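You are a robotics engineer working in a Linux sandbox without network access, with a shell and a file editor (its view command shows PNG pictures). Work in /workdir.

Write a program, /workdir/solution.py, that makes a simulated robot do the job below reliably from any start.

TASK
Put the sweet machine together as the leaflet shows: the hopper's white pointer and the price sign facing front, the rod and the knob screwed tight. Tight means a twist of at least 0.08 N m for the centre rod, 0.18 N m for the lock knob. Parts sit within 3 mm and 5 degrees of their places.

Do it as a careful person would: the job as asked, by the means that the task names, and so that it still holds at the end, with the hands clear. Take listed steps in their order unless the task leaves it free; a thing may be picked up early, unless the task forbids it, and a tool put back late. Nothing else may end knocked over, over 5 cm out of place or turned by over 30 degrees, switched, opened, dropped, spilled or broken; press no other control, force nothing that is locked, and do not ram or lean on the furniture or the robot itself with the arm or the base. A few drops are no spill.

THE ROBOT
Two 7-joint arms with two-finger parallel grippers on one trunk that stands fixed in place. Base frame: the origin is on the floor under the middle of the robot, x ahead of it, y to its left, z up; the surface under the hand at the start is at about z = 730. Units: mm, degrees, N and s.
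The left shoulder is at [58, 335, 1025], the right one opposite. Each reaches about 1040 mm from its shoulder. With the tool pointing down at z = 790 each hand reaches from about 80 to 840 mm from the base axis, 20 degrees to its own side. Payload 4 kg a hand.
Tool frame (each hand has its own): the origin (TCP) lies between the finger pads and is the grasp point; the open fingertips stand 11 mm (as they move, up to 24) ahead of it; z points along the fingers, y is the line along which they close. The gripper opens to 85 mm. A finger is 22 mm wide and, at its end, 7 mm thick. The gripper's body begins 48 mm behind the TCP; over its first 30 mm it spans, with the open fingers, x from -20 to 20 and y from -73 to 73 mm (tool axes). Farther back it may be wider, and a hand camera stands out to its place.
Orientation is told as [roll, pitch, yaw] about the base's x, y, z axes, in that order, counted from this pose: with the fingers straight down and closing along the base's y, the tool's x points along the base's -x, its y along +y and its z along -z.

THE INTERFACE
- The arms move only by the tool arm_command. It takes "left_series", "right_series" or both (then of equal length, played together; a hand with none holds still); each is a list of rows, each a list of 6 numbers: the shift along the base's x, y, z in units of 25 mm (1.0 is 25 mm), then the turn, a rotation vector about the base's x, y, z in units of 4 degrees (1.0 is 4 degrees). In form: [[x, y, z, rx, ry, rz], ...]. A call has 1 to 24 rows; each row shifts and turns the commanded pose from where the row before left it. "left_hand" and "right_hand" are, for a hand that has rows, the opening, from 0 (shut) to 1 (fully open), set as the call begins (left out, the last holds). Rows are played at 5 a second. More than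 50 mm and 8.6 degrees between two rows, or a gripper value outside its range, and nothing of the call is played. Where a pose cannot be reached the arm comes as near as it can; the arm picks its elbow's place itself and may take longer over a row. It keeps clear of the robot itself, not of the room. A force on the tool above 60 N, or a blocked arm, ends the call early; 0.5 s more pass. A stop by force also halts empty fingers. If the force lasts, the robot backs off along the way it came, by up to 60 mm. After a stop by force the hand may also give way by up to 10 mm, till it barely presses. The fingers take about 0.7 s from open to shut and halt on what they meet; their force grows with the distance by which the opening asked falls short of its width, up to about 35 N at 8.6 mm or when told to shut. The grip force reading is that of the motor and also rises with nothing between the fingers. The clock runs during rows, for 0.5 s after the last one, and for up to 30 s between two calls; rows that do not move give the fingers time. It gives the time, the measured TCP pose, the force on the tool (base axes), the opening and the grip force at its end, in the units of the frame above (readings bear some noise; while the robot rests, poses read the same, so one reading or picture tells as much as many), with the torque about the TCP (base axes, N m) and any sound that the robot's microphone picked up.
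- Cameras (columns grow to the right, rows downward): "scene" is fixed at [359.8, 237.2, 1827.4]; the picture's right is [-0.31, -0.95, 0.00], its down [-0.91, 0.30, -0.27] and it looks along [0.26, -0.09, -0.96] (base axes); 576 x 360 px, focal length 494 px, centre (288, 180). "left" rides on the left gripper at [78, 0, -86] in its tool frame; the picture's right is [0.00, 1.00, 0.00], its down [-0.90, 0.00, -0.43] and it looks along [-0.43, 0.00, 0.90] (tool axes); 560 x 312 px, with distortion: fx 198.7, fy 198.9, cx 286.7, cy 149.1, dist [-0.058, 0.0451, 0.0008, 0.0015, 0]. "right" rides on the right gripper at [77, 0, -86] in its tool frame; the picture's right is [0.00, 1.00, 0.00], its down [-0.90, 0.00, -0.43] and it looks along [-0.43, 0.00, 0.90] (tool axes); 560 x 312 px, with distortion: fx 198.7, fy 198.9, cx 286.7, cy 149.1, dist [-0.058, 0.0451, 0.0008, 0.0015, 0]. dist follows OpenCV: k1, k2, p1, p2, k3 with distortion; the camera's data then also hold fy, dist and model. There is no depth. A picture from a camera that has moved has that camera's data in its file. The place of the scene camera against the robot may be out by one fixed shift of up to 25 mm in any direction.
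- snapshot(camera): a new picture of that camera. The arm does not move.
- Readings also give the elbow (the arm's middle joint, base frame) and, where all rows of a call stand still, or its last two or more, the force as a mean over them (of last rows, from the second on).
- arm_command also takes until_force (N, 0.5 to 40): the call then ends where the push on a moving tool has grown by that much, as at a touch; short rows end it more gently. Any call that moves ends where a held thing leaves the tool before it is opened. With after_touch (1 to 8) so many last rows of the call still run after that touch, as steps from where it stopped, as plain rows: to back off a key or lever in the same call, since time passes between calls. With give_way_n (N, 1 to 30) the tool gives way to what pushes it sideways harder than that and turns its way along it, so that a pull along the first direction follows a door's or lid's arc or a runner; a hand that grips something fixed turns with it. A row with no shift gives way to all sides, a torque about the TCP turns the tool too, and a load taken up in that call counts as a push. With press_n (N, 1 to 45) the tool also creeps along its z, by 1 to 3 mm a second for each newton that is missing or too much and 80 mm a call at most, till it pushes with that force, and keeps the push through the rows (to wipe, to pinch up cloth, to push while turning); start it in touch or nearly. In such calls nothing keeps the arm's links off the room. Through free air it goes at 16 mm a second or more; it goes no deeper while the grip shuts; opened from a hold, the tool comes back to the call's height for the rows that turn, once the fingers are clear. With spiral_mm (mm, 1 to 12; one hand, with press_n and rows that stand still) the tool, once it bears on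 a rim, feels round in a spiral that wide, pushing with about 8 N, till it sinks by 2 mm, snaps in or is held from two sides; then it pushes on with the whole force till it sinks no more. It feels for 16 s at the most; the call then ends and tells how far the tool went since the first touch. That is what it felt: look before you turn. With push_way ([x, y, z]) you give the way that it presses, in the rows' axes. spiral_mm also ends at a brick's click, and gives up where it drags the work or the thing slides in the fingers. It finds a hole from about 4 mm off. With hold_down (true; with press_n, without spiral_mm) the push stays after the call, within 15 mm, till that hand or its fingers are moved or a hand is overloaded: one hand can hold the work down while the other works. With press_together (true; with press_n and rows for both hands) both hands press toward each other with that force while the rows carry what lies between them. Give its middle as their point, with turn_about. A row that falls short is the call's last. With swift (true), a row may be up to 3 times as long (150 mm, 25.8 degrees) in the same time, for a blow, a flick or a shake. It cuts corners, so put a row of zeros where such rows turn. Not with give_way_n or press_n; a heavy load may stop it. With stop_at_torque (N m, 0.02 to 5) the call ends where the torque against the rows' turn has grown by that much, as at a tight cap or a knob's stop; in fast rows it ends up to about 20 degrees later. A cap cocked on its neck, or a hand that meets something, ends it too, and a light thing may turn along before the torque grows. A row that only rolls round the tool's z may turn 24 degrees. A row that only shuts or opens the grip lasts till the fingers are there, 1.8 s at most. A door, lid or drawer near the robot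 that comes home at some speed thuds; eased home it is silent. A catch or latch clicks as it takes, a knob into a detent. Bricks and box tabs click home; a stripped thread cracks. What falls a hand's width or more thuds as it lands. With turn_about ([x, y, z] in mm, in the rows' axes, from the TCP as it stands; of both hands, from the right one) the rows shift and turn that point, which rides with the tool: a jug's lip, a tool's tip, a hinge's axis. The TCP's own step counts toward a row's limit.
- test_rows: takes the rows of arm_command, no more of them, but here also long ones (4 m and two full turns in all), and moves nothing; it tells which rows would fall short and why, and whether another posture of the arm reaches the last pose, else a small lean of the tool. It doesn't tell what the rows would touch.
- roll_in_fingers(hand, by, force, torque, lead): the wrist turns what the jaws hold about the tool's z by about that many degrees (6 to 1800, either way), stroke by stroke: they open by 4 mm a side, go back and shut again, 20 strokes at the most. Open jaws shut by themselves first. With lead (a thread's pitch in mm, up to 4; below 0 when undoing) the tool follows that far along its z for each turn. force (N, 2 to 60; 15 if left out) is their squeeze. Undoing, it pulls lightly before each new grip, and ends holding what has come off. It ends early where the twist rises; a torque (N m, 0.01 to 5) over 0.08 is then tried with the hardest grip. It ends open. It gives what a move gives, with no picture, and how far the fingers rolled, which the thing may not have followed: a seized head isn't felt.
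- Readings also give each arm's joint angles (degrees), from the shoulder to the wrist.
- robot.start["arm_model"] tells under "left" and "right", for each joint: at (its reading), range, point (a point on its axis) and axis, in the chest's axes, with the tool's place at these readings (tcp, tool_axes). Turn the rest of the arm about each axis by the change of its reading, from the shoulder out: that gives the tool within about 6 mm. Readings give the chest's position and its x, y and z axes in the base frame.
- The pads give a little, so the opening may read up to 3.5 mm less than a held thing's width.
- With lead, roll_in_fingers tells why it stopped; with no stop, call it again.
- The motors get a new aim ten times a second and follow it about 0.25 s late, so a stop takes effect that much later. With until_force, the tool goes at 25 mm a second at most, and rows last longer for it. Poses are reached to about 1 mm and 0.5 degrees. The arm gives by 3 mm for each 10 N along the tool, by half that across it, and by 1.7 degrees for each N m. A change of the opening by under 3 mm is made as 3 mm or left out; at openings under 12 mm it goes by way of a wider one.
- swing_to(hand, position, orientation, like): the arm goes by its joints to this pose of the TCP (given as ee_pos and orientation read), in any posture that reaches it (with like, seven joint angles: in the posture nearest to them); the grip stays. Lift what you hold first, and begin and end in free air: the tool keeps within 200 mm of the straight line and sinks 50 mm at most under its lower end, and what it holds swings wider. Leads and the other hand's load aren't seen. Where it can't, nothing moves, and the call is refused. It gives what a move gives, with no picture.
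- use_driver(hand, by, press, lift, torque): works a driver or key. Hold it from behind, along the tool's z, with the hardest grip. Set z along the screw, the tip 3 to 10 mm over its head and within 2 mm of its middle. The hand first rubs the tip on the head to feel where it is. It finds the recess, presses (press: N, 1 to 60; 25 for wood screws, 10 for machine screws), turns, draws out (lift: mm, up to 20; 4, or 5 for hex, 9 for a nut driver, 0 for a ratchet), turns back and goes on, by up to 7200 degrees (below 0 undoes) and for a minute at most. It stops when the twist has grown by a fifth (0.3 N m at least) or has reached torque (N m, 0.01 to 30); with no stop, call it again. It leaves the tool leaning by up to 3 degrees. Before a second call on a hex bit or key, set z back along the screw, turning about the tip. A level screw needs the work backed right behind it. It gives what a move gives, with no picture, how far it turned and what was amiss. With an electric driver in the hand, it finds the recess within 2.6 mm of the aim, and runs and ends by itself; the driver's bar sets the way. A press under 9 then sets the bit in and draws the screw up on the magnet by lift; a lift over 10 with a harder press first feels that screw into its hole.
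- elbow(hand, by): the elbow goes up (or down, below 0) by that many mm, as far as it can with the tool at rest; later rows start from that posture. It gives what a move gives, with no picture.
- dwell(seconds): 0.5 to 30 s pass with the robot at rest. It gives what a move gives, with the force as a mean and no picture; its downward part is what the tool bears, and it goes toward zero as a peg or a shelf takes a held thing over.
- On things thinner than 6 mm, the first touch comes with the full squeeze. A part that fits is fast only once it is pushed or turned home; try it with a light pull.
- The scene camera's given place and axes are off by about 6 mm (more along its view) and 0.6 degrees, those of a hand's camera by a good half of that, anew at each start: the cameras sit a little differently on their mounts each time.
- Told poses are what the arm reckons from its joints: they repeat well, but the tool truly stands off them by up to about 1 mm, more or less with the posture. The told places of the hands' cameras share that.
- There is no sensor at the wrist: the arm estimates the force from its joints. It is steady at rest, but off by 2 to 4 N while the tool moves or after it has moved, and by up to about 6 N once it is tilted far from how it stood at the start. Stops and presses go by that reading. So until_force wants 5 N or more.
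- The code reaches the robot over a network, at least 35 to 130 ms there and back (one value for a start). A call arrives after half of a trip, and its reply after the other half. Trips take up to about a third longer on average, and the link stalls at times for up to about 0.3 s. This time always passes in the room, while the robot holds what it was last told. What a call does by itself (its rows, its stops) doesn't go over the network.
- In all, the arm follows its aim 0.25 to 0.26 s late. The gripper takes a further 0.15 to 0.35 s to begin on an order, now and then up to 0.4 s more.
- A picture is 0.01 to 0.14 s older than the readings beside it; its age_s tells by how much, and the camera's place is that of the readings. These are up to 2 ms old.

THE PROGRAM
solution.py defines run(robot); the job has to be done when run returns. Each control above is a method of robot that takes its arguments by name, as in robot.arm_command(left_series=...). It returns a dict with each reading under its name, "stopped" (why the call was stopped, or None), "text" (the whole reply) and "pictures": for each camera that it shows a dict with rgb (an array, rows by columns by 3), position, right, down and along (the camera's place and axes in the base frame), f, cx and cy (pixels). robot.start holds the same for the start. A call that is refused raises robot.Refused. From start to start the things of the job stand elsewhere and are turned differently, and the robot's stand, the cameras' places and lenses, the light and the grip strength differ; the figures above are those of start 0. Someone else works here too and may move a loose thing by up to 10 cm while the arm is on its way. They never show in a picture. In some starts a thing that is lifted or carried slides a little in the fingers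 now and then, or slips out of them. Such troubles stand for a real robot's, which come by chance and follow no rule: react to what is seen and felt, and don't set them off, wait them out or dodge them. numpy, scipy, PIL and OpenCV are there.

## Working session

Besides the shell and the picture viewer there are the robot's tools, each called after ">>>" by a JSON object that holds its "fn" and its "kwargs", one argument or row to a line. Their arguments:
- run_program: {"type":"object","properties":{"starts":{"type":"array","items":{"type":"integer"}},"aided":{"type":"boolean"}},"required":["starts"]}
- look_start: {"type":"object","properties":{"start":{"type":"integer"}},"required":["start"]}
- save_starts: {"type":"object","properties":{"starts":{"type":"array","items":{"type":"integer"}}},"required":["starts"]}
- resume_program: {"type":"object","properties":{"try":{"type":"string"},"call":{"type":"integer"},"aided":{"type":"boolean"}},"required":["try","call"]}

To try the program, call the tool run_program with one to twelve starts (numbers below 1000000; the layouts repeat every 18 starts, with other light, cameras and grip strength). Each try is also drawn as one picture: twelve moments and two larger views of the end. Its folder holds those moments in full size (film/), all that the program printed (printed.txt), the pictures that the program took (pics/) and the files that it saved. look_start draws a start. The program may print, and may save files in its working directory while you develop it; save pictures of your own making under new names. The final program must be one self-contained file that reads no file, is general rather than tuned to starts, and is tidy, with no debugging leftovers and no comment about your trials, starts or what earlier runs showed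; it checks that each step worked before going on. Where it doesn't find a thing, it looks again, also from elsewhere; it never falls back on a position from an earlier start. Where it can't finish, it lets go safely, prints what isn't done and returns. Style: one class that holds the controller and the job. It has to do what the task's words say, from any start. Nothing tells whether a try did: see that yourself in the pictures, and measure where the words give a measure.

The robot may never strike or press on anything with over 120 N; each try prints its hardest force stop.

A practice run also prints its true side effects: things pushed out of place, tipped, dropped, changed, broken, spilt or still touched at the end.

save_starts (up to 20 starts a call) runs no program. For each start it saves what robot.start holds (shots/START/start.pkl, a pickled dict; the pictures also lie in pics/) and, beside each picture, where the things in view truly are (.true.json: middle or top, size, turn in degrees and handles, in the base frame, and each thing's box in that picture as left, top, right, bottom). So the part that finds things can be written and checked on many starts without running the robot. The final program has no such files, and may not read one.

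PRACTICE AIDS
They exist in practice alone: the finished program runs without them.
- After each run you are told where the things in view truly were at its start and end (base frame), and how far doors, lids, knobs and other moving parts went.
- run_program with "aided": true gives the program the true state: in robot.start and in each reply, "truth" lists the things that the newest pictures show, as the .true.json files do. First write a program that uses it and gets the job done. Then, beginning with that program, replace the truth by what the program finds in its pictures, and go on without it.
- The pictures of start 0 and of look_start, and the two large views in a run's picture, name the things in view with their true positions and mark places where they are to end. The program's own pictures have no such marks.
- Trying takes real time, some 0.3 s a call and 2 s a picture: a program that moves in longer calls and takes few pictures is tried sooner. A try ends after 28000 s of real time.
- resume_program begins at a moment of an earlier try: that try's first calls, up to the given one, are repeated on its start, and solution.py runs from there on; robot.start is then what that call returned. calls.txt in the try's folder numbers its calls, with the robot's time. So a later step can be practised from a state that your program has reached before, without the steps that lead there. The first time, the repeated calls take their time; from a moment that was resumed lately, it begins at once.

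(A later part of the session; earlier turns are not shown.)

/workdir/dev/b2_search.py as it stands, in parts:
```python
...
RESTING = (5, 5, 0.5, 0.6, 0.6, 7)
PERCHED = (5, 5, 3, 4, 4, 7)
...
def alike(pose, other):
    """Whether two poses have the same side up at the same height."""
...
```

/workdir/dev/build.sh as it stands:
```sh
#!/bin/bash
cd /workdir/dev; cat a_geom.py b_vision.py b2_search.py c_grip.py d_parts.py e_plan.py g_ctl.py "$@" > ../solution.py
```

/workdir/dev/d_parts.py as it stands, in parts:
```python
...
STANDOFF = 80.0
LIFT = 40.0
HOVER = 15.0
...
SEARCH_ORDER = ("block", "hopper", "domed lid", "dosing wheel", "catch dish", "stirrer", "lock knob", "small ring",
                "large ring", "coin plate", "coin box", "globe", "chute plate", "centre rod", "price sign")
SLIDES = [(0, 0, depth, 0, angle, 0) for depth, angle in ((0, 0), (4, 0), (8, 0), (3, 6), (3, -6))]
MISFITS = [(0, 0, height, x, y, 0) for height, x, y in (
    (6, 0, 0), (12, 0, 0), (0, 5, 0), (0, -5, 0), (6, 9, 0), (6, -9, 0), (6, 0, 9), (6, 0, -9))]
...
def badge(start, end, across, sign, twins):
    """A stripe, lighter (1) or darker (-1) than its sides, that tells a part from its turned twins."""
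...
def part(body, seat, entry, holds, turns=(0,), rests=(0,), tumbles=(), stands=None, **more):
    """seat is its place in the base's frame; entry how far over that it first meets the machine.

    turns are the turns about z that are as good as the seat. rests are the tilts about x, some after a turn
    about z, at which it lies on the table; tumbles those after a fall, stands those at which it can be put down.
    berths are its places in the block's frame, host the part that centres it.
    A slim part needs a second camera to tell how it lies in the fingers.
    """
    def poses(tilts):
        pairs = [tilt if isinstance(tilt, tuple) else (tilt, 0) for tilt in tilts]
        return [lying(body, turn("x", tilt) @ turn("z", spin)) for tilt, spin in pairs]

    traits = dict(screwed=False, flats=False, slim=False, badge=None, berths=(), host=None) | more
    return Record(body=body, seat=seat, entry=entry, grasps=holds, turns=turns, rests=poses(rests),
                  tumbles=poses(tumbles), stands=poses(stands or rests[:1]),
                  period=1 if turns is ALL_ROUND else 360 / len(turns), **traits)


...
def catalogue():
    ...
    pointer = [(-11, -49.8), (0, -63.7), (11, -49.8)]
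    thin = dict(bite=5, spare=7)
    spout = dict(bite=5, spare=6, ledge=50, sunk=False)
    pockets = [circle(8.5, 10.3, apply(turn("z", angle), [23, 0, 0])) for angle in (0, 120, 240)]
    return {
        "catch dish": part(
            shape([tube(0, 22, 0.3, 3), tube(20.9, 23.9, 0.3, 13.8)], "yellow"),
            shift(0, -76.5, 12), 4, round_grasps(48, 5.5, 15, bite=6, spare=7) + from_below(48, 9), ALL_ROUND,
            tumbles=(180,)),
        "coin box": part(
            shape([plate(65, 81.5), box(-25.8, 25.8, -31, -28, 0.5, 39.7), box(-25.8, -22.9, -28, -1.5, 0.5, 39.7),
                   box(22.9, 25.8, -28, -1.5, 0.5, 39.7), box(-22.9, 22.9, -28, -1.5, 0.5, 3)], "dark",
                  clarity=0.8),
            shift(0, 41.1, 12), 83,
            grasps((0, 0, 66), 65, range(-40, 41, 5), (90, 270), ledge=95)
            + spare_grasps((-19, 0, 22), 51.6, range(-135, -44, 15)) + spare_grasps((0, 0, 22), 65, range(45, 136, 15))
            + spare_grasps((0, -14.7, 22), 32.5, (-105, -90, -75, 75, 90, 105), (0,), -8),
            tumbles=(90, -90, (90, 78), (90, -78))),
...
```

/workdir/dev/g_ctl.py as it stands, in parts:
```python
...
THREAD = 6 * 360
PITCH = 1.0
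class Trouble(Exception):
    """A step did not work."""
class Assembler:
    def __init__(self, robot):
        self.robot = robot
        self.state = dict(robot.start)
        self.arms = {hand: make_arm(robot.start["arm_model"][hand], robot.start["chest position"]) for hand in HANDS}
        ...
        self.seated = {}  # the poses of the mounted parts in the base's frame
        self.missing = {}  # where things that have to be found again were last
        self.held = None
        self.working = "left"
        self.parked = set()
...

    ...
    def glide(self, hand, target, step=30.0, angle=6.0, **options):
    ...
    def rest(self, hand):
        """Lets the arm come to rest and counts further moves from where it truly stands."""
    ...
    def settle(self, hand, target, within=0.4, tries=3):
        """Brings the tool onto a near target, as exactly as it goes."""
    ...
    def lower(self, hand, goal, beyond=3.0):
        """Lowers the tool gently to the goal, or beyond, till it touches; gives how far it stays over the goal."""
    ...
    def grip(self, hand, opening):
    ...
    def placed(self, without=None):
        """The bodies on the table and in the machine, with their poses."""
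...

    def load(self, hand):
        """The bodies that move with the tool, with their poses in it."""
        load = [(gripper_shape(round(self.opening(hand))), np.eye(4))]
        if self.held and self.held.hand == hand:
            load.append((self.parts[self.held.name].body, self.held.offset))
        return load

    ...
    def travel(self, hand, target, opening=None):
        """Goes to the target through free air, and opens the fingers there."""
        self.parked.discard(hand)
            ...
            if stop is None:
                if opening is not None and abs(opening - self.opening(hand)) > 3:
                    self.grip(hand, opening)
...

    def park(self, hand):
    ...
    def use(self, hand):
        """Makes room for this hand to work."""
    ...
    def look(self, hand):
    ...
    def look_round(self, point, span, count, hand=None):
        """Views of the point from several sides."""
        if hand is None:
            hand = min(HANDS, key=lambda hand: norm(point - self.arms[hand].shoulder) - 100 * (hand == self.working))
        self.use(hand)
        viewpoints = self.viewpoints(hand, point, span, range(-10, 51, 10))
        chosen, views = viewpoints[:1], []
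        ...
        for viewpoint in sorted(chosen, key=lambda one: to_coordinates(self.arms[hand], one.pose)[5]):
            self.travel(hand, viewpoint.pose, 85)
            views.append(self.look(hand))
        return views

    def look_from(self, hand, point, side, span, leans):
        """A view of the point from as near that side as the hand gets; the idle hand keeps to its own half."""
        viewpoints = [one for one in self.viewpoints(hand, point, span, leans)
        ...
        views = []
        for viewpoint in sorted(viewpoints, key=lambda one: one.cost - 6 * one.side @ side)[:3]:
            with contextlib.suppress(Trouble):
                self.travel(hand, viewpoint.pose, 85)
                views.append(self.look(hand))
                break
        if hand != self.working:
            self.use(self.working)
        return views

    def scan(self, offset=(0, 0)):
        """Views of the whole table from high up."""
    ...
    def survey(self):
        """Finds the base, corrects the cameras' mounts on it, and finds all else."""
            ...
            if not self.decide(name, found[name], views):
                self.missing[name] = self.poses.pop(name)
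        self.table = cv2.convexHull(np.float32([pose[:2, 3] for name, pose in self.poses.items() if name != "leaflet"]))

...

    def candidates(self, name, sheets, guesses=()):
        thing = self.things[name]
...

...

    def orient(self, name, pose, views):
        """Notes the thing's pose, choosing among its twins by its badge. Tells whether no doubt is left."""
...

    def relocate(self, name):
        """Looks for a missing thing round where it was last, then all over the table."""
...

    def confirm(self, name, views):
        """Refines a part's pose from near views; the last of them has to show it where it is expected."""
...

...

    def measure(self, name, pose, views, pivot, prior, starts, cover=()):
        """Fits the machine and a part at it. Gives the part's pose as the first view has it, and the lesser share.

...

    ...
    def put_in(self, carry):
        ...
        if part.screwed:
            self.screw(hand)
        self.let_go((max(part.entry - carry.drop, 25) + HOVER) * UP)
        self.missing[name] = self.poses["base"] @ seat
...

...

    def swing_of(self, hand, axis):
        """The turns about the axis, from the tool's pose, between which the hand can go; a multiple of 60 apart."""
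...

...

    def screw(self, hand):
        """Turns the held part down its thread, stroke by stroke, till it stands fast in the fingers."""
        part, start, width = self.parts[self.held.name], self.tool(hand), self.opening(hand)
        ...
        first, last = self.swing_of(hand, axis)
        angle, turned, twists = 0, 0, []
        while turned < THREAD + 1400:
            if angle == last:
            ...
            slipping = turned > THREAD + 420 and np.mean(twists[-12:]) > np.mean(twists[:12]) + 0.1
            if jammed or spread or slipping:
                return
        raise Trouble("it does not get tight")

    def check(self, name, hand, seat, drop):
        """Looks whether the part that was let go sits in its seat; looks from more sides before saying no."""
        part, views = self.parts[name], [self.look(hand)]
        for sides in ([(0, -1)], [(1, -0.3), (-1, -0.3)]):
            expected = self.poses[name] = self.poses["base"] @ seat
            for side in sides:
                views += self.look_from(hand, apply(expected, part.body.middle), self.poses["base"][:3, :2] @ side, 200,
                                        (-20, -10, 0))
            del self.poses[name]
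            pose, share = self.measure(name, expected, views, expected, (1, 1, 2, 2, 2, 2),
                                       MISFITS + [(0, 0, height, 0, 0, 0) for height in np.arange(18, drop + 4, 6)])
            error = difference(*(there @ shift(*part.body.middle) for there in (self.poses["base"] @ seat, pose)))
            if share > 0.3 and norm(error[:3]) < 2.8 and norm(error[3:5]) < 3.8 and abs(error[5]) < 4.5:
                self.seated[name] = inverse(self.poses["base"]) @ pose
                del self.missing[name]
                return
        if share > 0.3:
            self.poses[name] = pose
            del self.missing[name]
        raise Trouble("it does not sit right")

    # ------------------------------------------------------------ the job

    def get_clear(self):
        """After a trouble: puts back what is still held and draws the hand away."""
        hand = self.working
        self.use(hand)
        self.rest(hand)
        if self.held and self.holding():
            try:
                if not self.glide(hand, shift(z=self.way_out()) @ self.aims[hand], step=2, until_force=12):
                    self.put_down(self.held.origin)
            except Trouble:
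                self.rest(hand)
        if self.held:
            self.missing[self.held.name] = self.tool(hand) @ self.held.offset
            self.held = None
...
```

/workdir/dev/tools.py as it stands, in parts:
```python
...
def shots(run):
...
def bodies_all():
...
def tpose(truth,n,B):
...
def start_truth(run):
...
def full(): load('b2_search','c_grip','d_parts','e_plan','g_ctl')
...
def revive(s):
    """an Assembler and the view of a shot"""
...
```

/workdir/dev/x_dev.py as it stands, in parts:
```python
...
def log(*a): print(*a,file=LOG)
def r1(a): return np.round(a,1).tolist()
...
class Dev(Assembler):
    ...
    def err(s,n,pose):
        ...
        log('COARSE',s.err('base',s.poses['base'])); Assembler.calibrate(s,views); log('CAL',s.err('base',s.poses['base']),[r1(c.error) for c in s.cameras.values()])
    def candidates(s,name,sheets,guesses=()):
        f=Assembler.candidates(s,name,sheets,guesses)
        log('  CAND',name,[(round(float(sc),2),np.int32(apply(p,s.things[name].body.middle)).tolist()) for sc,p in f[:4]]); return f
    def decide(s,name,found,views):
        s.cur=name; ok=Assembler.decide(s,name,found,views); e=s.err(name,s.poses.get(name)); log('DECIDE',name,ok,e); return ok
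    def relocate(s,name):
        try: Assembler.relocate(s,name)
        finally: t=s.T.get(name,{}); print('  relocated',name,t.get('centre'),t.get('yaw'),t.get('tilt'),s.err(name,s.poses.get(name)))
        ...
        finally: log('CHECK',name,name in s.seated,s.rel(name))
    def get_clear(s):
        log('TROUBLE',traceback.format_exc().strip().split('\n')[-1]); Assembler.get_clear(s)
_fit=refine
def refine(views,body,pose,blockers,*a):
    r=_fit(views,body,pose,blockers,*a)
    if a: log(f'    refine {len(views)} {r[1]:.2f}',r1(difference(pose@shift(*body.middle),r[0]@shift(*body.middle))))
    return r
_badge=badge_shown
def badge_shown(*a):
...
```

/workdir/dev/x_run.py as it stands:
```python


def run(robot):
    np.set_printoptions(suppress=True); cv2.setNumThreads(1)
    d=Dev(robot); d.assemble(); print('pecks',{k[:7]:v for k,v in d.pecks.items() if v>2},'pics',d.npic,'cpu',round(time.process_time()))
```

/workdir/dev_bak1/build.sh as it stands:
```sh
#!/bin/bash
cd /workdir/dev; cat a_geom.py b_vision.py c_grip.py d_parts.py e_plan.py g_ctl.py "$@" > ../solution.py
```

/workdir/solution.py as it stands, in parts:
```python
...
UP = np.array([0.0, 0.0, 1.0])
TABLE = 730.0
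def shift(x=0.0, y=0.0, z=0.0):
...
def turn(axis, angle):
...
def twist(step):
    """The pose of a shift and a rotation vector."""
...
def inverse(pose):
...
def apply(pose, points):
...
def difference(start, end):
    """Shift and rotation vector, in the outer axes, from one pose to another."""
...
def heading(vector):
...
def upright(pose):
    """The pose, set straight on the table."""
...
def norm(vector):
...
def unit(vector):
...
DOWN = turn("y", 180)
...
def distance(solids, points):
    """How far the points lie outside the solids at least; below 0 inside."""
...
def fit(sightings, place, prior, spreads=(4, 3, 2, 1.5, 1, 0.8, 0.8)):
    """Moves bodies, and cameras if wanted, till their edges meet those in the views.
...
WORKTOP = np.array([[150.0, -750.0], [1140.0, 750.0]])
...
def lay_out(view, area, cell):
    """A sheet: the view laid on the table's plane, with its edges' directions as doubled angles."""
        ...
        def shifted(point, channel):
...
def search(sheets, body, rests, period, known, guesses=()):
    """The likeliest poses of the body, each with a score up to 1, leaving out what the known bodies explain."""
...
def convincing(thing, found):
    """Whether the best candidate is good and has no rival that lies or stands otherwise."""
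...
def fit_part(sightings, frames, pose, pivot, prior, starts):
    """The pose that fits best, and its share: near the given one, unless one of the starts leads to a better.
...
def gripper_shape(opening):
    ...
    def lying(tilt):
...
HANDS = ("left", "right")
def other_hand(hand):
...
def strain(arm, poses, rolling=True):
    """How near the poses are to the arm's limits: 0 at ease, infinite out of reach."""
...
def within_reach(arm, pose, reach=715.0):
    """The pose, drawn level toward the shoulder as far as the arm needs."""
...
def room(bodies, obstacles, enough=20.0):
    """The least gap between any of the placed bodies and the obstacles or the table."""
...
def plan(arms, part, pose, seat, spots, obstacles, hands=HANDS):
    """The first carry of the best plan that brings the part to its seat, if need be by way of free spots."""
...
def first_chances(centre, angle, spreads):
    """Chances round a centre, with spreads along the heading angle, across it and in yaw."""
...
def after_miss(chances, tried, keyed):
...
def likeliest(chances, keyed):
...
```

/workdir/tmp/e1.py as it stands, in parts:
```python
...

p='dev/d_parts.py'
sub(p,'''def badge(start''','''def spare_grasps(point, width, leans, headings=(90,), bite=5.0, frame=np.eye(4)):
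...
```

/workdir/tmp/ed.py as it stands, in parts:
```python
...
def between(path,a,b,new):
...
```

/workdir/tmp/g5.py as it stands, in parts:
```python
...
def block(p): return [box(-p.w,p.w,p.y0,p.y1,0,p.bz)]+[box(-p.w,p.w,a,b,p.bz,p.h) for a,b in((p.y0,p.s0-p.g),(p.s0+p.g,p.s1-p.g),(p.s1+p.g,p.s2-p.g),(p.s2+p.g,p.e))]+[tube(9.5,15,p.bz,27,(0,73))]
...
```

```bash
cd /workdir && cat > tmp/e2.py <<'E'
import sys; sys.path.insert(0,'tmp'); from ed import *
p='dev/d_parts.py'
sub(p,"berths=(), host=None) | more","berths=(), host=None, leeway=2.8) | more")
sub(p,"            tumbles=(180,)),\n        \"coin box\"","            tumbles=(180,), leeway=4.2),\n        \"coin box\"")
sub(p,"berths are its places in the block's frame, host the part that centres it.\n    A slim","berths are its places in the block's frame, host the part that centres it, leeway how high over its seat\n    it may seem to stop when it is home. A slim")
p='dev/g_ctl.py'
sub(p,'''        self.held = None
        self.working''','''        self.ghosts = []  # (name, pose) where a part seemed to lie but could not be taken
        self.held = None
        self.working''')
sub(p,'''        if self.held and self.held.hand == hand:
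            load.append''','''        if self.laden(hand):
            load.append''')
sub(p,'''    def load(self, hand):''','''    def laden(self, hand):
        return bool(self.held) and self.held.hand == hand

    def held_pose(self):
        return self.tool(self.held.hand) @ self.held.offset

    def load(self, hand):''')
sub(p,"and opens the fingers there.","and opens the fingers there if they are empty.")
sub(p,"if opening is not None and abs(opening - self.opening(hand)) > 3:","if opening is not None and not self.laden(hand) and abs(opening - self.opening(hand)) > 3:")
sub(p,'''            hand = min(HANDS, key=lambda hand: norm(point - self.arms[hand].shoulder) - 100 * (hand == self.working))
''','''            hand = min(HANDS, key=lambda hand: norm(point - self.arms[hand].shoulder) - 100 * (hand == self.working)
                       + 500 * self.laden(hand))
''')
sub(p,'''            self.travel(hand, viewpoint.pose, 85)
            views.append(self.look(hand))
        return views

    def look_from(self, hand, point, side, span, leans):
        """A view of the point from as near that side as the hand gets; the idle hand keeps to its own half."""''','''            with contextlib.suppress(Trouble):
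                self.travel(hand, viewpoint.pose, 85)
                views.append(self.look(hand))
        return views

    def look_from(self, hand, point, sides, span, leans):
        """A view of the point from as near one of the sides as the hand gets; the idle hand keeps to its own half."""''')
sub(p,"key=lambda one: one.cost - 6 * one.side @ side)[:3]:","key=lambda one: one.cost - 6 * np.dot(sides, one.side).max())[:3]:")
sub(p,'''        self.table = cv2.convexHull(np.float32([pose[:2, 3] for name, pose in self.poses.items() if name != "leaflet"]))''',
'''        self.table = cv2.convexHull(np.float32(np.vstack(
            [apply(pose, body.corners)[:, :2] for body, pose in self.placed("leaflet")])))''')
between(p,'    def candidates(self','    def orient(','''    def candidates(self, name, sheets):
        """The poses at which the sheets seem to show the thing, each with its score, the best first."""
        thing, found = self.things[name], []
        guesses = [(1.25, self.poses["block"] @ berth) for berth in thing.berths if "block" in self.poses]
        guesses += [(1.0, self.missing[name])] if name in self.missing else []
        for score, pose in search(sheets, thing, self.placed(name), guesses, name in self.missing.keys() & self.parts):
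            failures = sum(other == name and alike(pose, ghost) and norm((pose - ghost)[:3] @ [*thing.body.middle, 1]) < 12
                           for other, ghost in self.ghosts)
            found.append((score * 0.8 ** failures, pose))
        return sorted(found, key=lambda pair: -pair[0])

    def candidates_near(self, name, views, point, radius):
        sheets = [lay_out(view, point[:2] + [[-radius], [radius]], 3.0) for view in views]
        return self.candidates(name, sheets) if views else []

    def decide(self, name, found, views, least=0.36):
        """Settles on one of the candidates, after closer looks if they leave a doubt. Tells whether there was one."""
        thing, looked, closer = self.things[name], [], []
        if convincing(thing, found) and self.orient(name, found[0][1], views):
            return True
        for score, pose in found:
            middle = apply(pose, thing.body.middle)
            if len(looked) < 3 and score > 0.6 * found[0][0] and all(norm(middle - other) > 50 for other in looked):
                looked.append(middle)
                self.poses[name] = pose
                views = self.look_round(middle, 240, 3)
                near = self.candidates_near(name, views, middle, norm(thing.body.high - thing.body.low) + middle[2] - TABLE)
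                closer += [(0.7 * better + 0.3 * max(score, better / 2), pose, views) for better, pose in near[:1]]
                if near and near[0][0] > 0.52:
                    break
        self.poses.pop(name, None)
        score, pose, views = max(closer, key=lambda entry: entry[0], default=(0, None, None))
        if score > least:
            self.orient(name, pose, views)
        return score > least

''')
sub(p,'''                self.missing[name] = self.poses.pop(name)
        self.table''','''                self.missing[name] = found[name][0][1]
        self.table''')
between(p,'    def relocate(self','    def measure(self','''    def truer_twin(self, name, pose, views, cover=()):
        """How the part is turned from this pose, if its badge shows that it is."""
        part = self.parts[name]
        twins = part.badge.twins if part.badge else ()
        shown = [badge_shown(views, part, pose @ twin, [*cover, *self.placed(name)]) for twin in twins]
        return twins[np.argmax(shown)] if twins and max(shown) > max(shown[0], 0) + 0.06 else None

    def gone(self, name, point, views):
        """Whether the thing lay near the point, but the views of that place do not show it."""
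        body, pose = self.things[name].body, self.poses[name]
        if norm((apply(pose, body.middle) - point)[:2]) > 220:
            return False
        return 0 < refine(views, body, pose, self.placed(name), (1, 1, 0.5, 0.5, 0.5, 1.5))[1] < 0.33 * body.clarity

    def relocate(self, name, neighbours=True):
        """Looks for a missing thing round where it was last, then all over the table; and after its neighbours."""
        last = np.r_[apply(self.missing[name], self.things[name].body.middle)[:2], TABLE + 20]
        views = self.look_round(last, 340, 3)
        moved_too = [other for other in SEARCH_ORDER if neighbours and other in self.poses and self.gone(other, last, views)]
        self.missing |= {other: self.poses.pop(other) for other in moved_too}
        for other in moved_too:
            self.relocate(other, False)
        done = self.decide(name, self.candidates_near(name, views, last, 210), views)
        for offset, least in (((0, 0), 0.36), ((-130, 60), 0.33), ((70, -60), 0.28)):
            if not done:
                views = self.scan(offset)
                found = self.candidates(name, [lay_out(view, WORKTOP, 3.0) for view in views])
                done = self.decide(name, found, views, least)
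        if not done:
            raise LookupError(f"the {name} is not found")
        del self.missing[name]

    def relocate_base(self):
        for span in (340, 420):
            middle = apply(self.missing["base"], [20, -25, 40])
            views = self.look_round(middle, span, 4)
            fits = [self.machine_in(views, guess) for _, guess in self.candidates_near("base", views, middle, 260)[:5]]
            base, share = max(fits, key=lambda pair: pair[1], default=(None, 0))
            if share > 0.38:
                self.poses["base"] = base
                del self.missing["base"]
                return
        raise LookupError("the base is not found")

    def confirm(self, name, pose, views, cover):
        """A part's pose, refined from near views; the last of them has to show it where it is expected."""
        part, others = self.parts[name], cover + self.placed(name)
        berths = [shift(z=TABLE) @ berth for berth in part.berths]
        resting = any(alike(pose @ twin, rest) for rest in part.rests + part.tumbles + berths
                      for twin in (part.badge.twins if part.badge else [np.eye(4)]))
        seen, _ = refine(views, part.body, pose, others, RESTING if resting else PERCHED, (5, 4, 3, 2, 1.5, 1, 1))
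        _, share = refine(views[-1:], part.body, seen, others, (0.5,) * 6, (1.5, 1.2))
        if share < 0.4 * part.body.clarity or norm((seen - pose)[:3] @ [*part.body.middle, 1]) > 8:
            raise Trouble("it is not where it was")
        self.mind_badge(name, seen, views, cover)
        return seen

    def mind_badge(self, name, pose, views, cover):
        """Gives up the step if the part, held or about to be taken, proves to be turned otherwise than thought."""
        twin = self.truer_twin(name, pose, views, cover)
        if twin is None:
            return
        if self.held:
            held = self.held
            held.offset, held.origin = held.offset @ twin, None if held.origin is None else held.origin @ twin
            held.grasp = Record(**vars(held.grasp) | dict(pose=inverse(twin) @ held.grasp.pose))
        else:
            self.missing[name] = pose @ twin
        raise Trouble("it is the other way round")

    def machine_in(self, views, guess, cover=()):
        """The base's pose as the views show it and the parts on it, and the share of their edges met."""
        items = [(self.things["base"].body, np.eye(4))]
        items += [(self.parts[name].body, seat) for name, seat in self.seated.items()]
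        base = upright(guess)
        sightings = [(view, body, [*cover, *((other, base @ seat) for other, seat in items if other is not body)])
                     for view in views for body, _ in items]
        x, share = fit(sightings, lambda x: [base @ twist([*x[:3], 0, 0, x[3]]) @ seat for _, seat in items] * len(views),
                       (2, 2, 0.7, 1), (4, 3, 2, 1.5, 1, 1, 0.8))
        return base @ twist([*x[:3], 0, 0, x[3]]), share

''')
between(p,'    def measure(self','    def swing_of(','''    def measure(self, name, pose, views, pivot, prior, starts, cover=(), carried=()):
        """Fits the machine and a part at it. Gives the part's pose as the first view has it, and the lesser share.

        The part may have moved about the pivot, a pose, by about the prior from one of the starts.
        carried are views in which it lay in the same fingers as in the first, but elsewhere.
        """
        body, cover = self.parts[name].body, list(cover)
        bases, shares = zip(*(self.machine_in([view], self.poses["base"], cover + [(body, pose)]) for view in views))
        if max(shares) > 0.25:
            self.poses["base"] = bases[0]
        elif len(views) > 1:
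            self.missing["base"] = self.poses["base"]
            raise Trouble("the base is not where it was")
        frames = [base @ inverse(bases[0]) for base in bases] + [view.tool @ inverse(views[0].tool) for view in carried]
        sightings = [(view, body, cover * (view.camera is not views[0].camera) + self.placed(name))
                     for view in [*views, *carried]]
        pose, share = fit_part(sightings, frames, pose, pivot, prior, starts)
        return pose, min(share, max(shares))

    def look_aside(self, hand):
        """A view from close by, which shows the held part against another background."""
        here, load, obstacles = self.aims[hand], self.load(hand), self.placed()
        aside = max((shift(*way) @ here for way in itertools.product((-18, 18), (-18, 18), (30, 5))), key=lambda pose: (
            room([(body, pose @ offset) for body, offset in load], obstacles, 12.0) - strain(self.arms[hand], pose)))
        self.glide(hand, aside, step=5, until_force=10)
        view = self.look(hand)
        self.glide(hand, here, step=5, until_force=10)
        return view

    def measure_held(self, afresh=False, helped=False):
        """Finds how the part lies in the fingers and where the machine is, with the other hand's help if need be.

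        Afresh, it has to hang free.
        """
        held, part = self.held, self.parts[self.held.name]
        carried = [self.look_aside(held.hand)] if afresh else []
        views, tool = [self.look(held.hand)], self.tool(held.hand)
        if helped:
            front = -0.4 * self.poses["base"][:3, 1]
            views += self.look_from(other_hand(held.hand), apply(tool @ held.offset, part.body.middle),
                                    [front + tool[:3, 1], front - tool[:3, 1]], 230, (-45, -35, -25))
        cover = [(gripper_shape(round(self.opening(held.hand))), tool)]
        pose, share = self.measure(held.name, tool @ held.offset, views, tool, (3, 0.7, 3, 1.5, 4, 2.5),
                                   SLIDES if afresh or not part.slim else SLIDES[:1], cover, carried)
        if share < 0.38 and not helped:
            return self.measure_held(afresh, True)
        if share < 0.22:
            raise Trouble("it does not lie in the fingers as it should")
        held.offset = inverse(tool) @ pose
        return self.mind_badge(held.name, pose, views, cover) if helped else None

    def review_grip(self):
        """Finds how the part lies in the fingers, away from the machine."""
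        held, view = self.held, self.look(self.held.hand)
        seen, _ = fit_part([(view, self.parts[held.name].body, ())], [np.eye(4)], view.tool @ held.offset, view.tool,
                           (2, 0.7, 2, 1.5, 4, 1.5), SLIDES)
        held.offset = inverse(view.tool) @ seen

    def free_spots(self, name, near):
        """Places well on the table with room for this part: two near the point, more in the middle."""
        grid = np.array(list(itertools.product(range(250, 850, 15), range(-600, 600, 15), [TABLE + 4])), float)
        body = self.parts[name].body
        radius = norm((body.high - body.low)[:2]) / 2
        inside = np.array([cv2.pointPolygonTest(self.table, point[:2], True) for point in grid]) - 0.6 * radius
        free = np.min([distance(other.solids, apply(inverse(pose), grid)) for other, pose in self.placed(name)], 0)
        free -= radius
        worth = np.where((free > 15) & (inside > 0), np.minimum(free, 70) + np.minimum(inside, 80) / 2, -np.inf)
        spots = []
        for centre in [near[:2]] * 2 + [(520, -50)] * 4:
            best = np.argmax(worth - norm(grid[:, :2] - centre) / 12)
            if np.isfinite(worth[best]):
                spots.append(grid[best, :2])
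                worth[norm(grid - grid[best]) < 100] = -np.inf
        return spots

    # ------------------------------------------------------------ handling parts

    def take(self, name, step):
        """Takes the part from where it lies, or from the other hand."""
        hand, grasp, giver, cover = step.hand, step.grasp, self.held, []
        if giver:
            self.bring(step.meeting)
            self.review_grip()
            pose, self.working = self.held_pose(), hand
            cover = [(gripper_shape(round(giver.width)), self.tool(giver.hand))]
        else:
            self.use(hand)
            pose = self.poses[name]
        self.travel(hand, pose @ step.approach @ shift(z=-STANDOFF), 85)
        if not giver:
            self.missing[name] = self.poses.pop(name)
        views = [self.look(hand)]
        pose = self.confirm(name, pose, views, cover)
        self.grip(hand, grasp.opening)
        self.glide(hand, pose @ step.approach @ shift(z=-25), step=4, until_force=10)
        pose = self.confirm(name, pose, views + [self.look(hand)], cover)
        self.ghosts += [] if giver else [(name, pose)]
        self.close_on(hand, pose @ step.approach, grasp)
        if giver:
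            self.let_go(-STANDOFF * self.tool(giver.hand)[:3, 2])
        else:
            del self.missing[name], self.ghosts[-1]
        self.held = Record(name=name, hand=hand, grasp=grasp, offset=inverse(grasp.pose), origin=None if giver else pose,
                           width=self.opening(hand), troubles=0)
        if not giver and not self.lift_out(25):
            raise Trouble("it does not come free")

    def close_on(self, hand, target, grasp):
        """Brings the open fingers gently to the target and shuts them on the part."""
        self.settle(hand, target @ shift(z=-25), 0.7, 2)
        self.glide(hand, target, step=2, until_force=8)
        self.rest(hand)
        if norm(difference(self.tool(hand), target)[:3]) > 3 + grasp.slack:
            raise Trouble("the fingers meet something")
        self.settle(hand, target, 0.7, 2)
        if not max(grasp.width - 4.5, 1) < self.grip(hand, grasp.width - 13) < grasp.width + 3:
            raise Trouble("the fingers miss it")

    def over_seat(self, name, pose):
        """How high the part is over its seat; endless if it is not in line with that."""
        x, y, z = apply(inverse(self.poses["base"] @ self.parts[name].seat), pose[:3, 3])
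        return z if np.hypot(x, y) < 12 and z > -6 else np.inf

    def threaded(self):
        return self.parts[self.held.name].screwed and self.over_seat(self.held.name, self.held_pose()) < 4.5

    def lift_out(self, force):
        """Lifts the held part free of the table or the machine, unless it is screwed on. Tells whether that worked."""
        hand, pose = self.held.hand, self.held_pose()
        inside = self.parts[self.held.name].entry + HOVER - self.over_seat(self.held.name, pose)
        rise = max(inside, 5) if np.isfinite(inside) else LIFT
        return self.threaded() or not self.glide(hand, shift(z=rise) @ self.aims[hand], step=4, until_force=force)

    def holding(self):
        return abs(self.opening(self.held.hand) - self.held.width) < min(3, self.held.width / 2)

    def bring(self, pose):
        """Carries the held part to a pose: up first, then across."""
        hand, target = self.held.hand, pose @ inverse(self.held.offset)
        self.use(hand)
        if target[2, 3] > self.aims[hand][2, 3]:
            raised = shift(z=target[2, 3] - self.aims[hand][2, 3]) @ self.aims[hand]
            self.travel(hand, within_reach(self.arms[hand], raised, 722))
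        self.travel(hand, target)
        if not self.holding():
            raise Trouble("it slipped from the fingers")

    def let_go(self, way):
        """Opens the fingers and draws them away by a shift in the base's axes."""
        hand, opening = self.held.hand, self.held.grasp.opening
        self.held = None
        self.grip(hand, opening)
        self.glide(hand, shift(*way) @ self.aims[hand], step=5, until_force=15)

    def put_down(self, pose):
        """Sets the held part on the table, or feels it back into the block."""
        held, chances = self.held, first_chances(0, 0, (1, 1, 0.1))
        self.bring(shift(z=30) @ pose)
        self.review_grip()
        for _ in range(12 if self.parts[held.name].berths else 1):
            x, y, _ = likeliest(chances, False)
            goal = shift(x, y) @ pose @ inverse(held.offset)
            self.glide(held.hand, shift(z=22) @ goal, step=5, until_force=8)
            if self.lower(held.hand, goal, 6.0) < 8:
                break
            chances = after_miss(chances, (x, y, 0), False)
        self.poses[held.name] = pose
        self.let_go(-50 * goal[:3, 2])

    def put_back(self):
        """Returns the held part to where it was taken; one from the other hand goes to a free spot."""
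        held, pose = self.held, self.held.origin
        if pose is None:
            hanging = turn("z", 180) @ DOWN @ shift(*-held.offset[:3, 3]) @ held.offset
            spots = self.free_spots(held.name, self.held_pose()[:2, 3]) + [self.table.mean((0, 1))]
            pose = shift(*spots[0]) @ lying(self.parts[held.name].body, hanging)
        self.put_down(pose)
        self.missing[held.name] = self.poses.pop(held.name)

    def put_in(self, step):
        name, hand = self.held.name, self.held.hand
        part = self.parts[name]
        seat = inverse(self.poses["base"]) @ step.target if step.final else part.seat
        if not self.threaded():
            self.bring(shift(z=part.entry + HOVER) @ step.target)
            self.insert(seat, step.drop)
        if part.screwed:
            self.screw(hand)
        self.missing[name] = self.poses["base"] @ seat
        self.let_go((max(part.entry - step.drop, 25) + HOVER) * UP)
        self.check(name, seat, step.drop)

    def insert(self, seat, drop):
        """Lowers the held part to its seat, or drop over it. Where it catches, it is lifted and tried a little aside."""
        held, hand, part = self.held, self.held.hand, self.parts[self.held.name]
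        keyed, foot = part.period > 1, part.body.corners[part.body.corners[:, 2] < 3]
        self.measure_held(True, part.slim)
        angle = heading((inverse(self.poses["base"] @ seat) @ self.tool(hand))[:2, 0])
        centre = 0.7 * apply(inverse(seat), self.seated[part.host][:3, 3]) * [1, 1, 0] if part.host else 0
        chances = first_chances(centre, angle, (1.5, 0.8, 0.8 if keyed else 0.1))
        caught, home = part.entry + 1, drop + 2.0 if drop else part.leeway
        if part.screwed:
            aside = shift(*4.5 * unit(self.tool(hand)[:2, 1])) @ self.poses["base"] @ seat @ inverse(held.offset)
            self.settle(hand, shift(z=part.entry + 6) @ aside)
            caught = self.lower(hand, aside, 0.0)
            home = caught - 2.3
            self.glide(hand, shift(z=4) @ self.aims[hand])
        for peck in range(28):
            x, y, yaw = likeliest(chances, keyed)
            frame, offset = self.poses["base"] @ seat, held.offset
            goal = frame @ shift(x, y) @ turn("z", yaw) @ inverse(offset)
            self.settle(hand, shift(z=caught + 3) @ goal, tries=2)
            left = self.lower(hand, goal, 0.5 - drop if drop else 3.0) - 0.05 * peck
            if not self.holding():
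                raise Trouble("it slipped from the fingers")
            reached = inverse(frame) @ self.tool(hand)
            if left < home and not part.screwed:
                self.measure_held()
                heights = apply(reached @ held.offset, foot)[:, 2]
                pushed_up = (heights - apply(reached @ offset, foot)[:, 2]).max()
                left = min(left + max(pushed_up - 0.7, 0), heights.max() - 0.5)
            if left < home:
                return
            tried = difference(np.eye(4), reached @ offset)[[0, 1, 5]]
            if keyed and left < min(caught, part.entry) - 8:
                chances = first_chances(tried, angle, (0.7, 0.6, 1.5))
            chances, caught = after_miss(chances, tried, keyed), left + 0.05 * peck
            self.glide(hand, shift(z=3.5) @ self.aims[hand])
            if peck % 5 == 1 and not part.screwed:
                afresh = peck % 10 == 6 and caught > part.entry - 8 and self.lift_out(12)
                self.measure_held(afresh, peck % 10 == 6)
        held.troubles += 1
        raise Trouble("it does not go in")

''')
sub(p,'''        """Turns the held part down its thread, stroke by stroke, till it stands fast in the fingers."""''','''        """Turns the held part down its thread, stroke by stroke, till it stands fast in the fingers or has to."""''')
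sub(p,'''        angle, turned, twists = 0, 0, []
''','''        height = self.over_seat(self.held.name, self.held_pose())
        angle, turned, twists = 0, THREAD - 360 * max(height, 1) / PITCH if self.threaded() and again else 0, []
''')
sub(p,"    def screw(self, hand):","    def screw(self, hand, again):")
sub(p,"THREAD - 360 * max(height, 1) / PITCH if self.threaded() and again else 0","THREAD - 360 * max(height, 1) / PITCH if again else 0")
sub(p,'''        if not self.threaded():
            self.bring''','''        again = self.threaded()
        if not again:
            self.bring''')
sub(p,"self.screw(hand)\n","self.screw(hand, again)\n")
between(p,'''            if jammed or spread or slipping:''',None,'''            if jammed or spread or slipping:
                return

    def check(self, name, seat, drop=0.0):
        """Looks whether the part that was let go sits in its seat; looks from more sides before saying no."""
        part, hand = self.parts[name], self.working
        views = [self.look(hand)]
        for sides in ([(0, -1)], [(1, -0.3), (-1, -0.3)] + [(0.5, 1)] * bool(part.badge)):
            expected = self.poses[name] = self.poses["base"] @ seat
            for side in sides:
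                views += self.look_from(hand, apply(expected, part.body.middle), [self.poses["base"][:3, :2] @ side],
                                        200, (-20, -10, 0))
            del self.poses[name]
            pose, share = self.measure(name, expected, views, expected, (1, 1, 2, 2, 2, 2),
                                       MISFITS + [(0, 0, height, 0, 0, 0) for height in np.arange(18, drop + 4, 6)])
            twin = self.truer_twin(name, pose, views)
            pose = pose if twin is None else pose @ twin
            error = difference(*(there @ shift(*part.body.middle) for there in (self.poses["base"] @ seat, pose)))
            sits = share > 0.3 and norm(error[:3]) < 2.8 and norm(error[3:5]) < 3.8 and abs(error[5]) < 4.5
            if sits and (not part.badge or badge_shown(views, part, pose, self.placed(name)) > 0.05):
                break
        if share > 0.3:
            self.poses[name] = pose
            del self.missing[name]
        if not sits:
            raise Trouble("it does not sit right")
        self.seated[name] = inverse(self.poses["base"]) @ self.poses.pop(name)

    # ------------------------------------------------------------ the job

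    def get_clear(self, keep=True):
        """After a trouble: draws the hands away. A part that is still held is kept, once, or else put back."""
        for hand in sorted(set(HANDS) - self.parked, key=self.laden):
            self.rest(hand)
            if self.laden(hand):
                self.held.troubles += 1
                with contextlib.suppress(Trouble):
                    if self.holding() and not self.threaded() and self.lift_out(12):
                        if keep and self.held.troubles < 2:
                            return
                        self.put_back()
                self.rest(hand)
            if self.laden(hand):
                self.missing[self.held.name], self.held = self.held_pose(), None
            self.grip(hand, self.opening(hand) + 14)
            self.glide(hand, self.aims[hand] @ shift(z=-60), step=5, until_force=15)
            raised = shift(z=max(TABLE + 250 - self.aims[hand][2, 3], 20)) @ self.aims[hand]
            self.glide(hand, within_reach(self.arms[hand], raised), step=20)

    def next_step(self, name):
        """Finds whatever is missing, and plans what to do next with the part."""
        if "base" in self.missing:
            self.relocate_base()
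        for thing in SEARCH_ORDER:
            if thing in self.missing:
                self.relocate(thing)
        part, pose = self.parts[name], self.held_pose() if self.held else self.poses[name]
        return plan(self.arms, part, pose, self.poses["base"] @ part.seat, self.free_spots(name, pose[:2, 3]),
                    self.placed(name), self.held)

    def mount(self, name):
        troubles = 0
        for _ in range(40):
            try:
                step = self.next_step(name)
                if step is None:
                    if not self.held and self.over_seat(name, self.poses[name]) < 5:
                        self.doubtful.append(name)
                        self.seated[name] = inverse(self.poses["base"]) @ self.poses.pop(name)
                        return
                    if not self.held:
                        self.ghosts.append((name, self.poses[name]))
                        self.missing[name] = self.poses.pop(name)
                    raise Trouble("there is no way to go on with it")
                if self.held and self.threaded():
                    step = Record(grasp=None, final=True, target=self.poses["base"] @ self.parts[name].seat, drop=0.0)
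                if step.grasp:
                    self.take(name, step)
                elif step.final:
                    self.put_in(step)
                    return
                else:
                    self.put_down(step.target)
            except Trouble as trouble:
                troubles += 1
                if troubles > 10:
                    break
                print(f"{name}: {trouble}; trying again")
                self.get_clear()
        raise LookupError(f"the {name} cannot be mounted")

    def recheck(self, name):
        """Looks again at a part that only stands in its place, and mounts it anew if it has shifted."""
        self.missing[name] = self.poses["base"] @ self.seated.pop(name)
        try:
            self.check(name, self.parts[name].seat)
        except Trouble as trouble:
            print(f"{name}: {trouble}; trying again")
            self.mount(name)

    def assemble(self):
        try:
            self.survey()
            for name in self.parts:
                self.mount(name)
            for name in ("catch dish", "price sign"):
                self.recheck(name)
            print("The sweet machine is together.")
        except (Trouble, LookupError) as trouble:
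            print(f"Stopped: {trouble}. Not mounted:", ", ".join(name for name in self.parts if name not in self.seated))
            with contextlib.suppress(Trouble):
                self.get_clear(keep=False)
        if self.doubtful:
            print("Out of reach, and perhaps not quite in place:", ", ".join(self.doubtful))
        try:
            self.park(self.working)
        except Trouble as trouble:
            print("The hand is not parked:", trouble)
''')
sub(p,'''        seat = inverse(self.poses["base"]) @ step.target if step.final else part.seat
''','''        seat = inverse(self.poses["base"]) @ step.target
''')
sub(p,"        self.missing = {}  #","        self.doubtful = []  # mounted parts that did not pass their check\n        self.missing = {}  #")
p='dev/x_dev.py'
sub(p,'''    def candidates(s,name,sheets,guesses=()):
        f=Assembler.candidates(s,name,sheets,guesses)
        log('  CAND',name,[(round(float(sc),2),np.int32(apply(p,s.things[name].body.middle)).tolist()) for sc,p in f[:4]]); return f
    def decide(s,name,found,views):
        s.cur=name; ok=Assembler.decide(s,name,found,views)''','''    def candidates(s,name,sheets):
        f=Assembler.candidates(s,name,sheets)
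        log('  CAND',name,[(round(float(sc),2),np.int32(apply(p,s.things[name].body.middle)).tolist(),round(float(np.degrees(np.arccos(np.clip(p[2,2],-1,1)))))) for sc,p in f[:4]]); return f
    def decide(s,name,*a):
        s.cur=name; ok=Assembler.decide(s,name,*a)''')
sub(p,'''    def relocate(s,name):
        try: Assembler.relocate(s,name)''','''    def relocate(s,name,*a):
        s.cur=name
        try: Assembler.relocate(s,name,*a)''')
between(p,'    def confirm(s','    def measure(s','''    def confirm(s,name,pose,*a):
        log('  CONFIRM< ',name,s.err(name,pose)); p=Assembler.confirm(s,name,pose,*a); log('  CONFIRM',name,s.err(name,p)); return p
    def take(s,name,c):
        s.cur=name; log('PLAN',name,c.hand,'legs',c.legs,'HANDOVER' if s.held else '','w',c.grasp.width,'call',s.ncall); Assembler.take(s,name,c)
        if s.inject: s.inject(name)
    inject=None
    def review_grip(s):
        o=s.held.offset; Assembler.review_grip(s); log('  REVIEW',r1(difference(np.eye(4),s.held.offset@inverse(o))),s.err(s.held.name,s.held_pose()))
    def machine_in(s,*a):
        b,sh=Assembler.machine_in(s,*a); log(f'  MACHINE {sh:.2f}',s.err('base',b)); return b,sh
''')
sub(p,'''    def get_clear(s):
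        log('TROUBLE',traceback.format_exc().strip().split('\\n')[-1]); Assembler.get_clear(s)''','''    def get_clear(s,**k):
        log('TROUBLE',traceback.format_exc().strip().split('\\n')[-1]); Assembler.get_clear(s,**k)''')
between(p,'_fit=refine','_badge=badge_shown','''_fit=refine
def refine(views,body,pose,blockers,*a,**k):
    r=_fit(views,body,pose,blockers,*a,**k)
    if not k: log(f'    refine {len(views)} {r[1]:.2f}',r1(difference(pose@shift(*body.middle),r[0]@shift(*body.middle))))
    return r
''')
E
python tmp/e2.py && dev/build.sh x_dev.py x_run.py && python -m pyflakes solution.py 2>&1 | head; python -c "
import ast;ast.parse(open('solution.py').read())"
cat > tmp/s2.py <<'E'
import sys,time; sys.path.insert(0,'dev'); import tools; tools.full(); from tools import *
P,B=bodies_all()
for run in eval(sys.argv[1]):
    S=shots(run); T=start_truth(run); a,_=revive([s for s in S if s['tag'].startswith('take')][0]); a.ghosts=[]; a.seated={}
    def V(pre): 
        out=[]
        for s in S:
            if s['tag'].startswith(pre): v=revive(s)[1]; v.camera=a.cameras[s['cam']]; out.append(v)
        return out
    sheets=[lay_out(v,WORKTOP,3.) for v in V(('survey','scan<survey'))]; a.poses={k:a.poses[k] for k in('base','leaflet')}; out=run[9:]
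    for n in SEARCH_ORDER:
        F=a.candidates(n,sheets); sc,pose=F[0]; a.poses[n]=pose; tp=tpose(T,n,B); e=norm(apply(pose,B[n].middle)-apply(tp,B[n].middle))
        other=max([s for s,p in F if norm(apply(p,B[n].middle)-apply(pose,B[n].middle))>15]+[0])
        out+=f" |{n.split()[-1][:4] if n[-4:] not in('ring','late') else n[:5]} {sc*100:.0f}/{other*100:.0f}"+('' if convincing(a.things[n],F) else '?')+(f" BAD{e:.0f}" if e>3 else '')
    print(out,flush=True)
E
export OMP_NUM_THREADS=1; (python tmp/s2.py "['018_start0','018_start1','018_start2']" > tmp/o1 2>&1 &  python tmp/s2.py "['018_start3','018_start5','018_start9']" > tmp/o2 2>&1; wait); cat tmp/o1 tmp/o2
```

```text
python3.13: No module named pyflakes
0 |bloc 64/36 |hopp 60/27 |lid 80/22 |whee 53/0 |dish 61/21 |stir 61/10 |knob 54/16 |small 68/0 |large 70/0 |coin  77/0 |box 62/30 |glob 69/0 |chute 69/36 |rod 39/38? |sign 52/30
1 |bloc 50/29 |hopp 62/28 |lid 81/21 |whee 61/9 |dish 61/20 |stir 62/12 |knob 61/24 |small 68/0 |large 72/0 |coin  77/41 |box 47/32? |glob 53/0 |chute 58/28 |rod 58/37 |sign 46/28?
2 |bloc 63/43 |hopp 65/30 |lid 85/6 |whee 60/11 |dish 58/25 |stir 67/28 |knob 65/15 |small 71/0 |large 66/0 |coin  80/0 |box 52/22 |glob 54/0 |chute 59/23 |rod 52/36 |sign 53/30
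3 |bloc 60/35 |hopp 58/24 |lid 81/26 |whee 60/16 |dish 64/20 |stir 63/14 |knob 61/16 |small 68/0 |large 70/0 |coin  65/28 |box 69/36 |glob 45/0? |chute 61/29 |rod 48/31 |sign 58/31
5 |bloc 57/34 |hopp 66/34 |lid 83/0 |whee 59/0 |dish 66/28 |stir 65/11 |knob 60/22 |small 73/0 |large 68/0 |coin  67/37 |box 67/36 |glob 53/0 |chute 64/32 |rod 55/36 |sign 55/32
9 |bloc 59/35 |hopp 58/31 |lid 82/9 |whee 60/0 |dish 65/17 |stir 61/16 |knob 63/17 |small 65/0 |large 66/0 |coin  42/39? BAD1166 |box 70/22 |glob 47/15? |chute 59/35 |rod 37/35? |sign 49/24
```

```bash
cd /workdir && ls && ls dev tmp runs && wc -l dev/*.py solution.py && cat dev/build.sh
```

```text
dev
dev_bak1
dev_bak2
pics
runs
shots
solution.py
start0
tmp
dev:
a_geom.py
b2_search.py
b_vision.py
build.sh
bundle.py
bundle2.py
c_grip.py
crop.py
d_parts.py
e1.py
e2.py
e3.py
e4.py
e5.py
e_plan.py
g_ctl.py
kin.py
lib0.py
lib1.py
mont.py
shapefit.py
tools.py
x_dev.py
x_phys.py
x_run.py

runs:
002_start1
003_start15
004_start12
005_start11
006_start4
007_start2
008_start7
009_start1
010_start1
011_start1
012_start1
013_start1
014_start1
015_start0
015_start13
015_start16
015_start3
015_start5
015_start9
016_start0
016_start11
016_start13
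016_start16
016_start17
016_start2
016_start3
016_start4
016_start5
016_start7
016_start8
016_start9
017_start0
017_start2
017_start4
017_start9
018_start0
018_start1
018_start2
018_start3
018_start5
018_start9

tmp:
a.png
a.txt
b.png
b.txt
b1.py
base4.pkl
bundle.pkl
c.png
c.py
c1.py
c2.py
cams.pkl
cams2.pkl
e1.py
e2.py
ed.py
g.py
g2.py
g3.py
g4.py
g5.py
g5.txt
g6.py
g7.py
h.py
h1.py
h2.py
ims.pkl
k.py
l.py
l.sh
m.png
m.py
m1.png
o.py
o1
o2
o2.py
p.py
p1.txt
p2.txt
r.py
s1.py
s2.py
sc0.png
sc1.png
sc2.png
sf.py
t.py
v.py
v2.py
   244 dev/a_geom.py
   220 dev/b2_search.py
   146 dev/b_vision.py
   100 dev/bundle.py
    29 dev/bundle2.py
    30 dev/c_grip.py
    12 dev/crop.py
   224 dev/d_parts.py
    21 dev/e1.py
    24 dev/e2.py
    12 dev/e3.py
    38 dev/e4.py
    18 dev/e5.py
   293 dev/e_plan.py
   794 dev/g_ctl.py
    29 dev/kin.py
    44 dev/lib0.py
    45 dev/lib1.py
    21 dev/mont.py
    83 dev/shapefit.py
    79 dev/tools.py
    79 dev/x_dev.py
   132 dev/x_phys.py
     5 dev/x_run.py
  2035 solution.py
  4757 total
#!/bin/bash
cd /workdir/dev; cat a_geom.py b_vision.py b2_search.py c_grip.py d_parts.py e_plan.py g_ctl.py "$@" > ../solution.py
```

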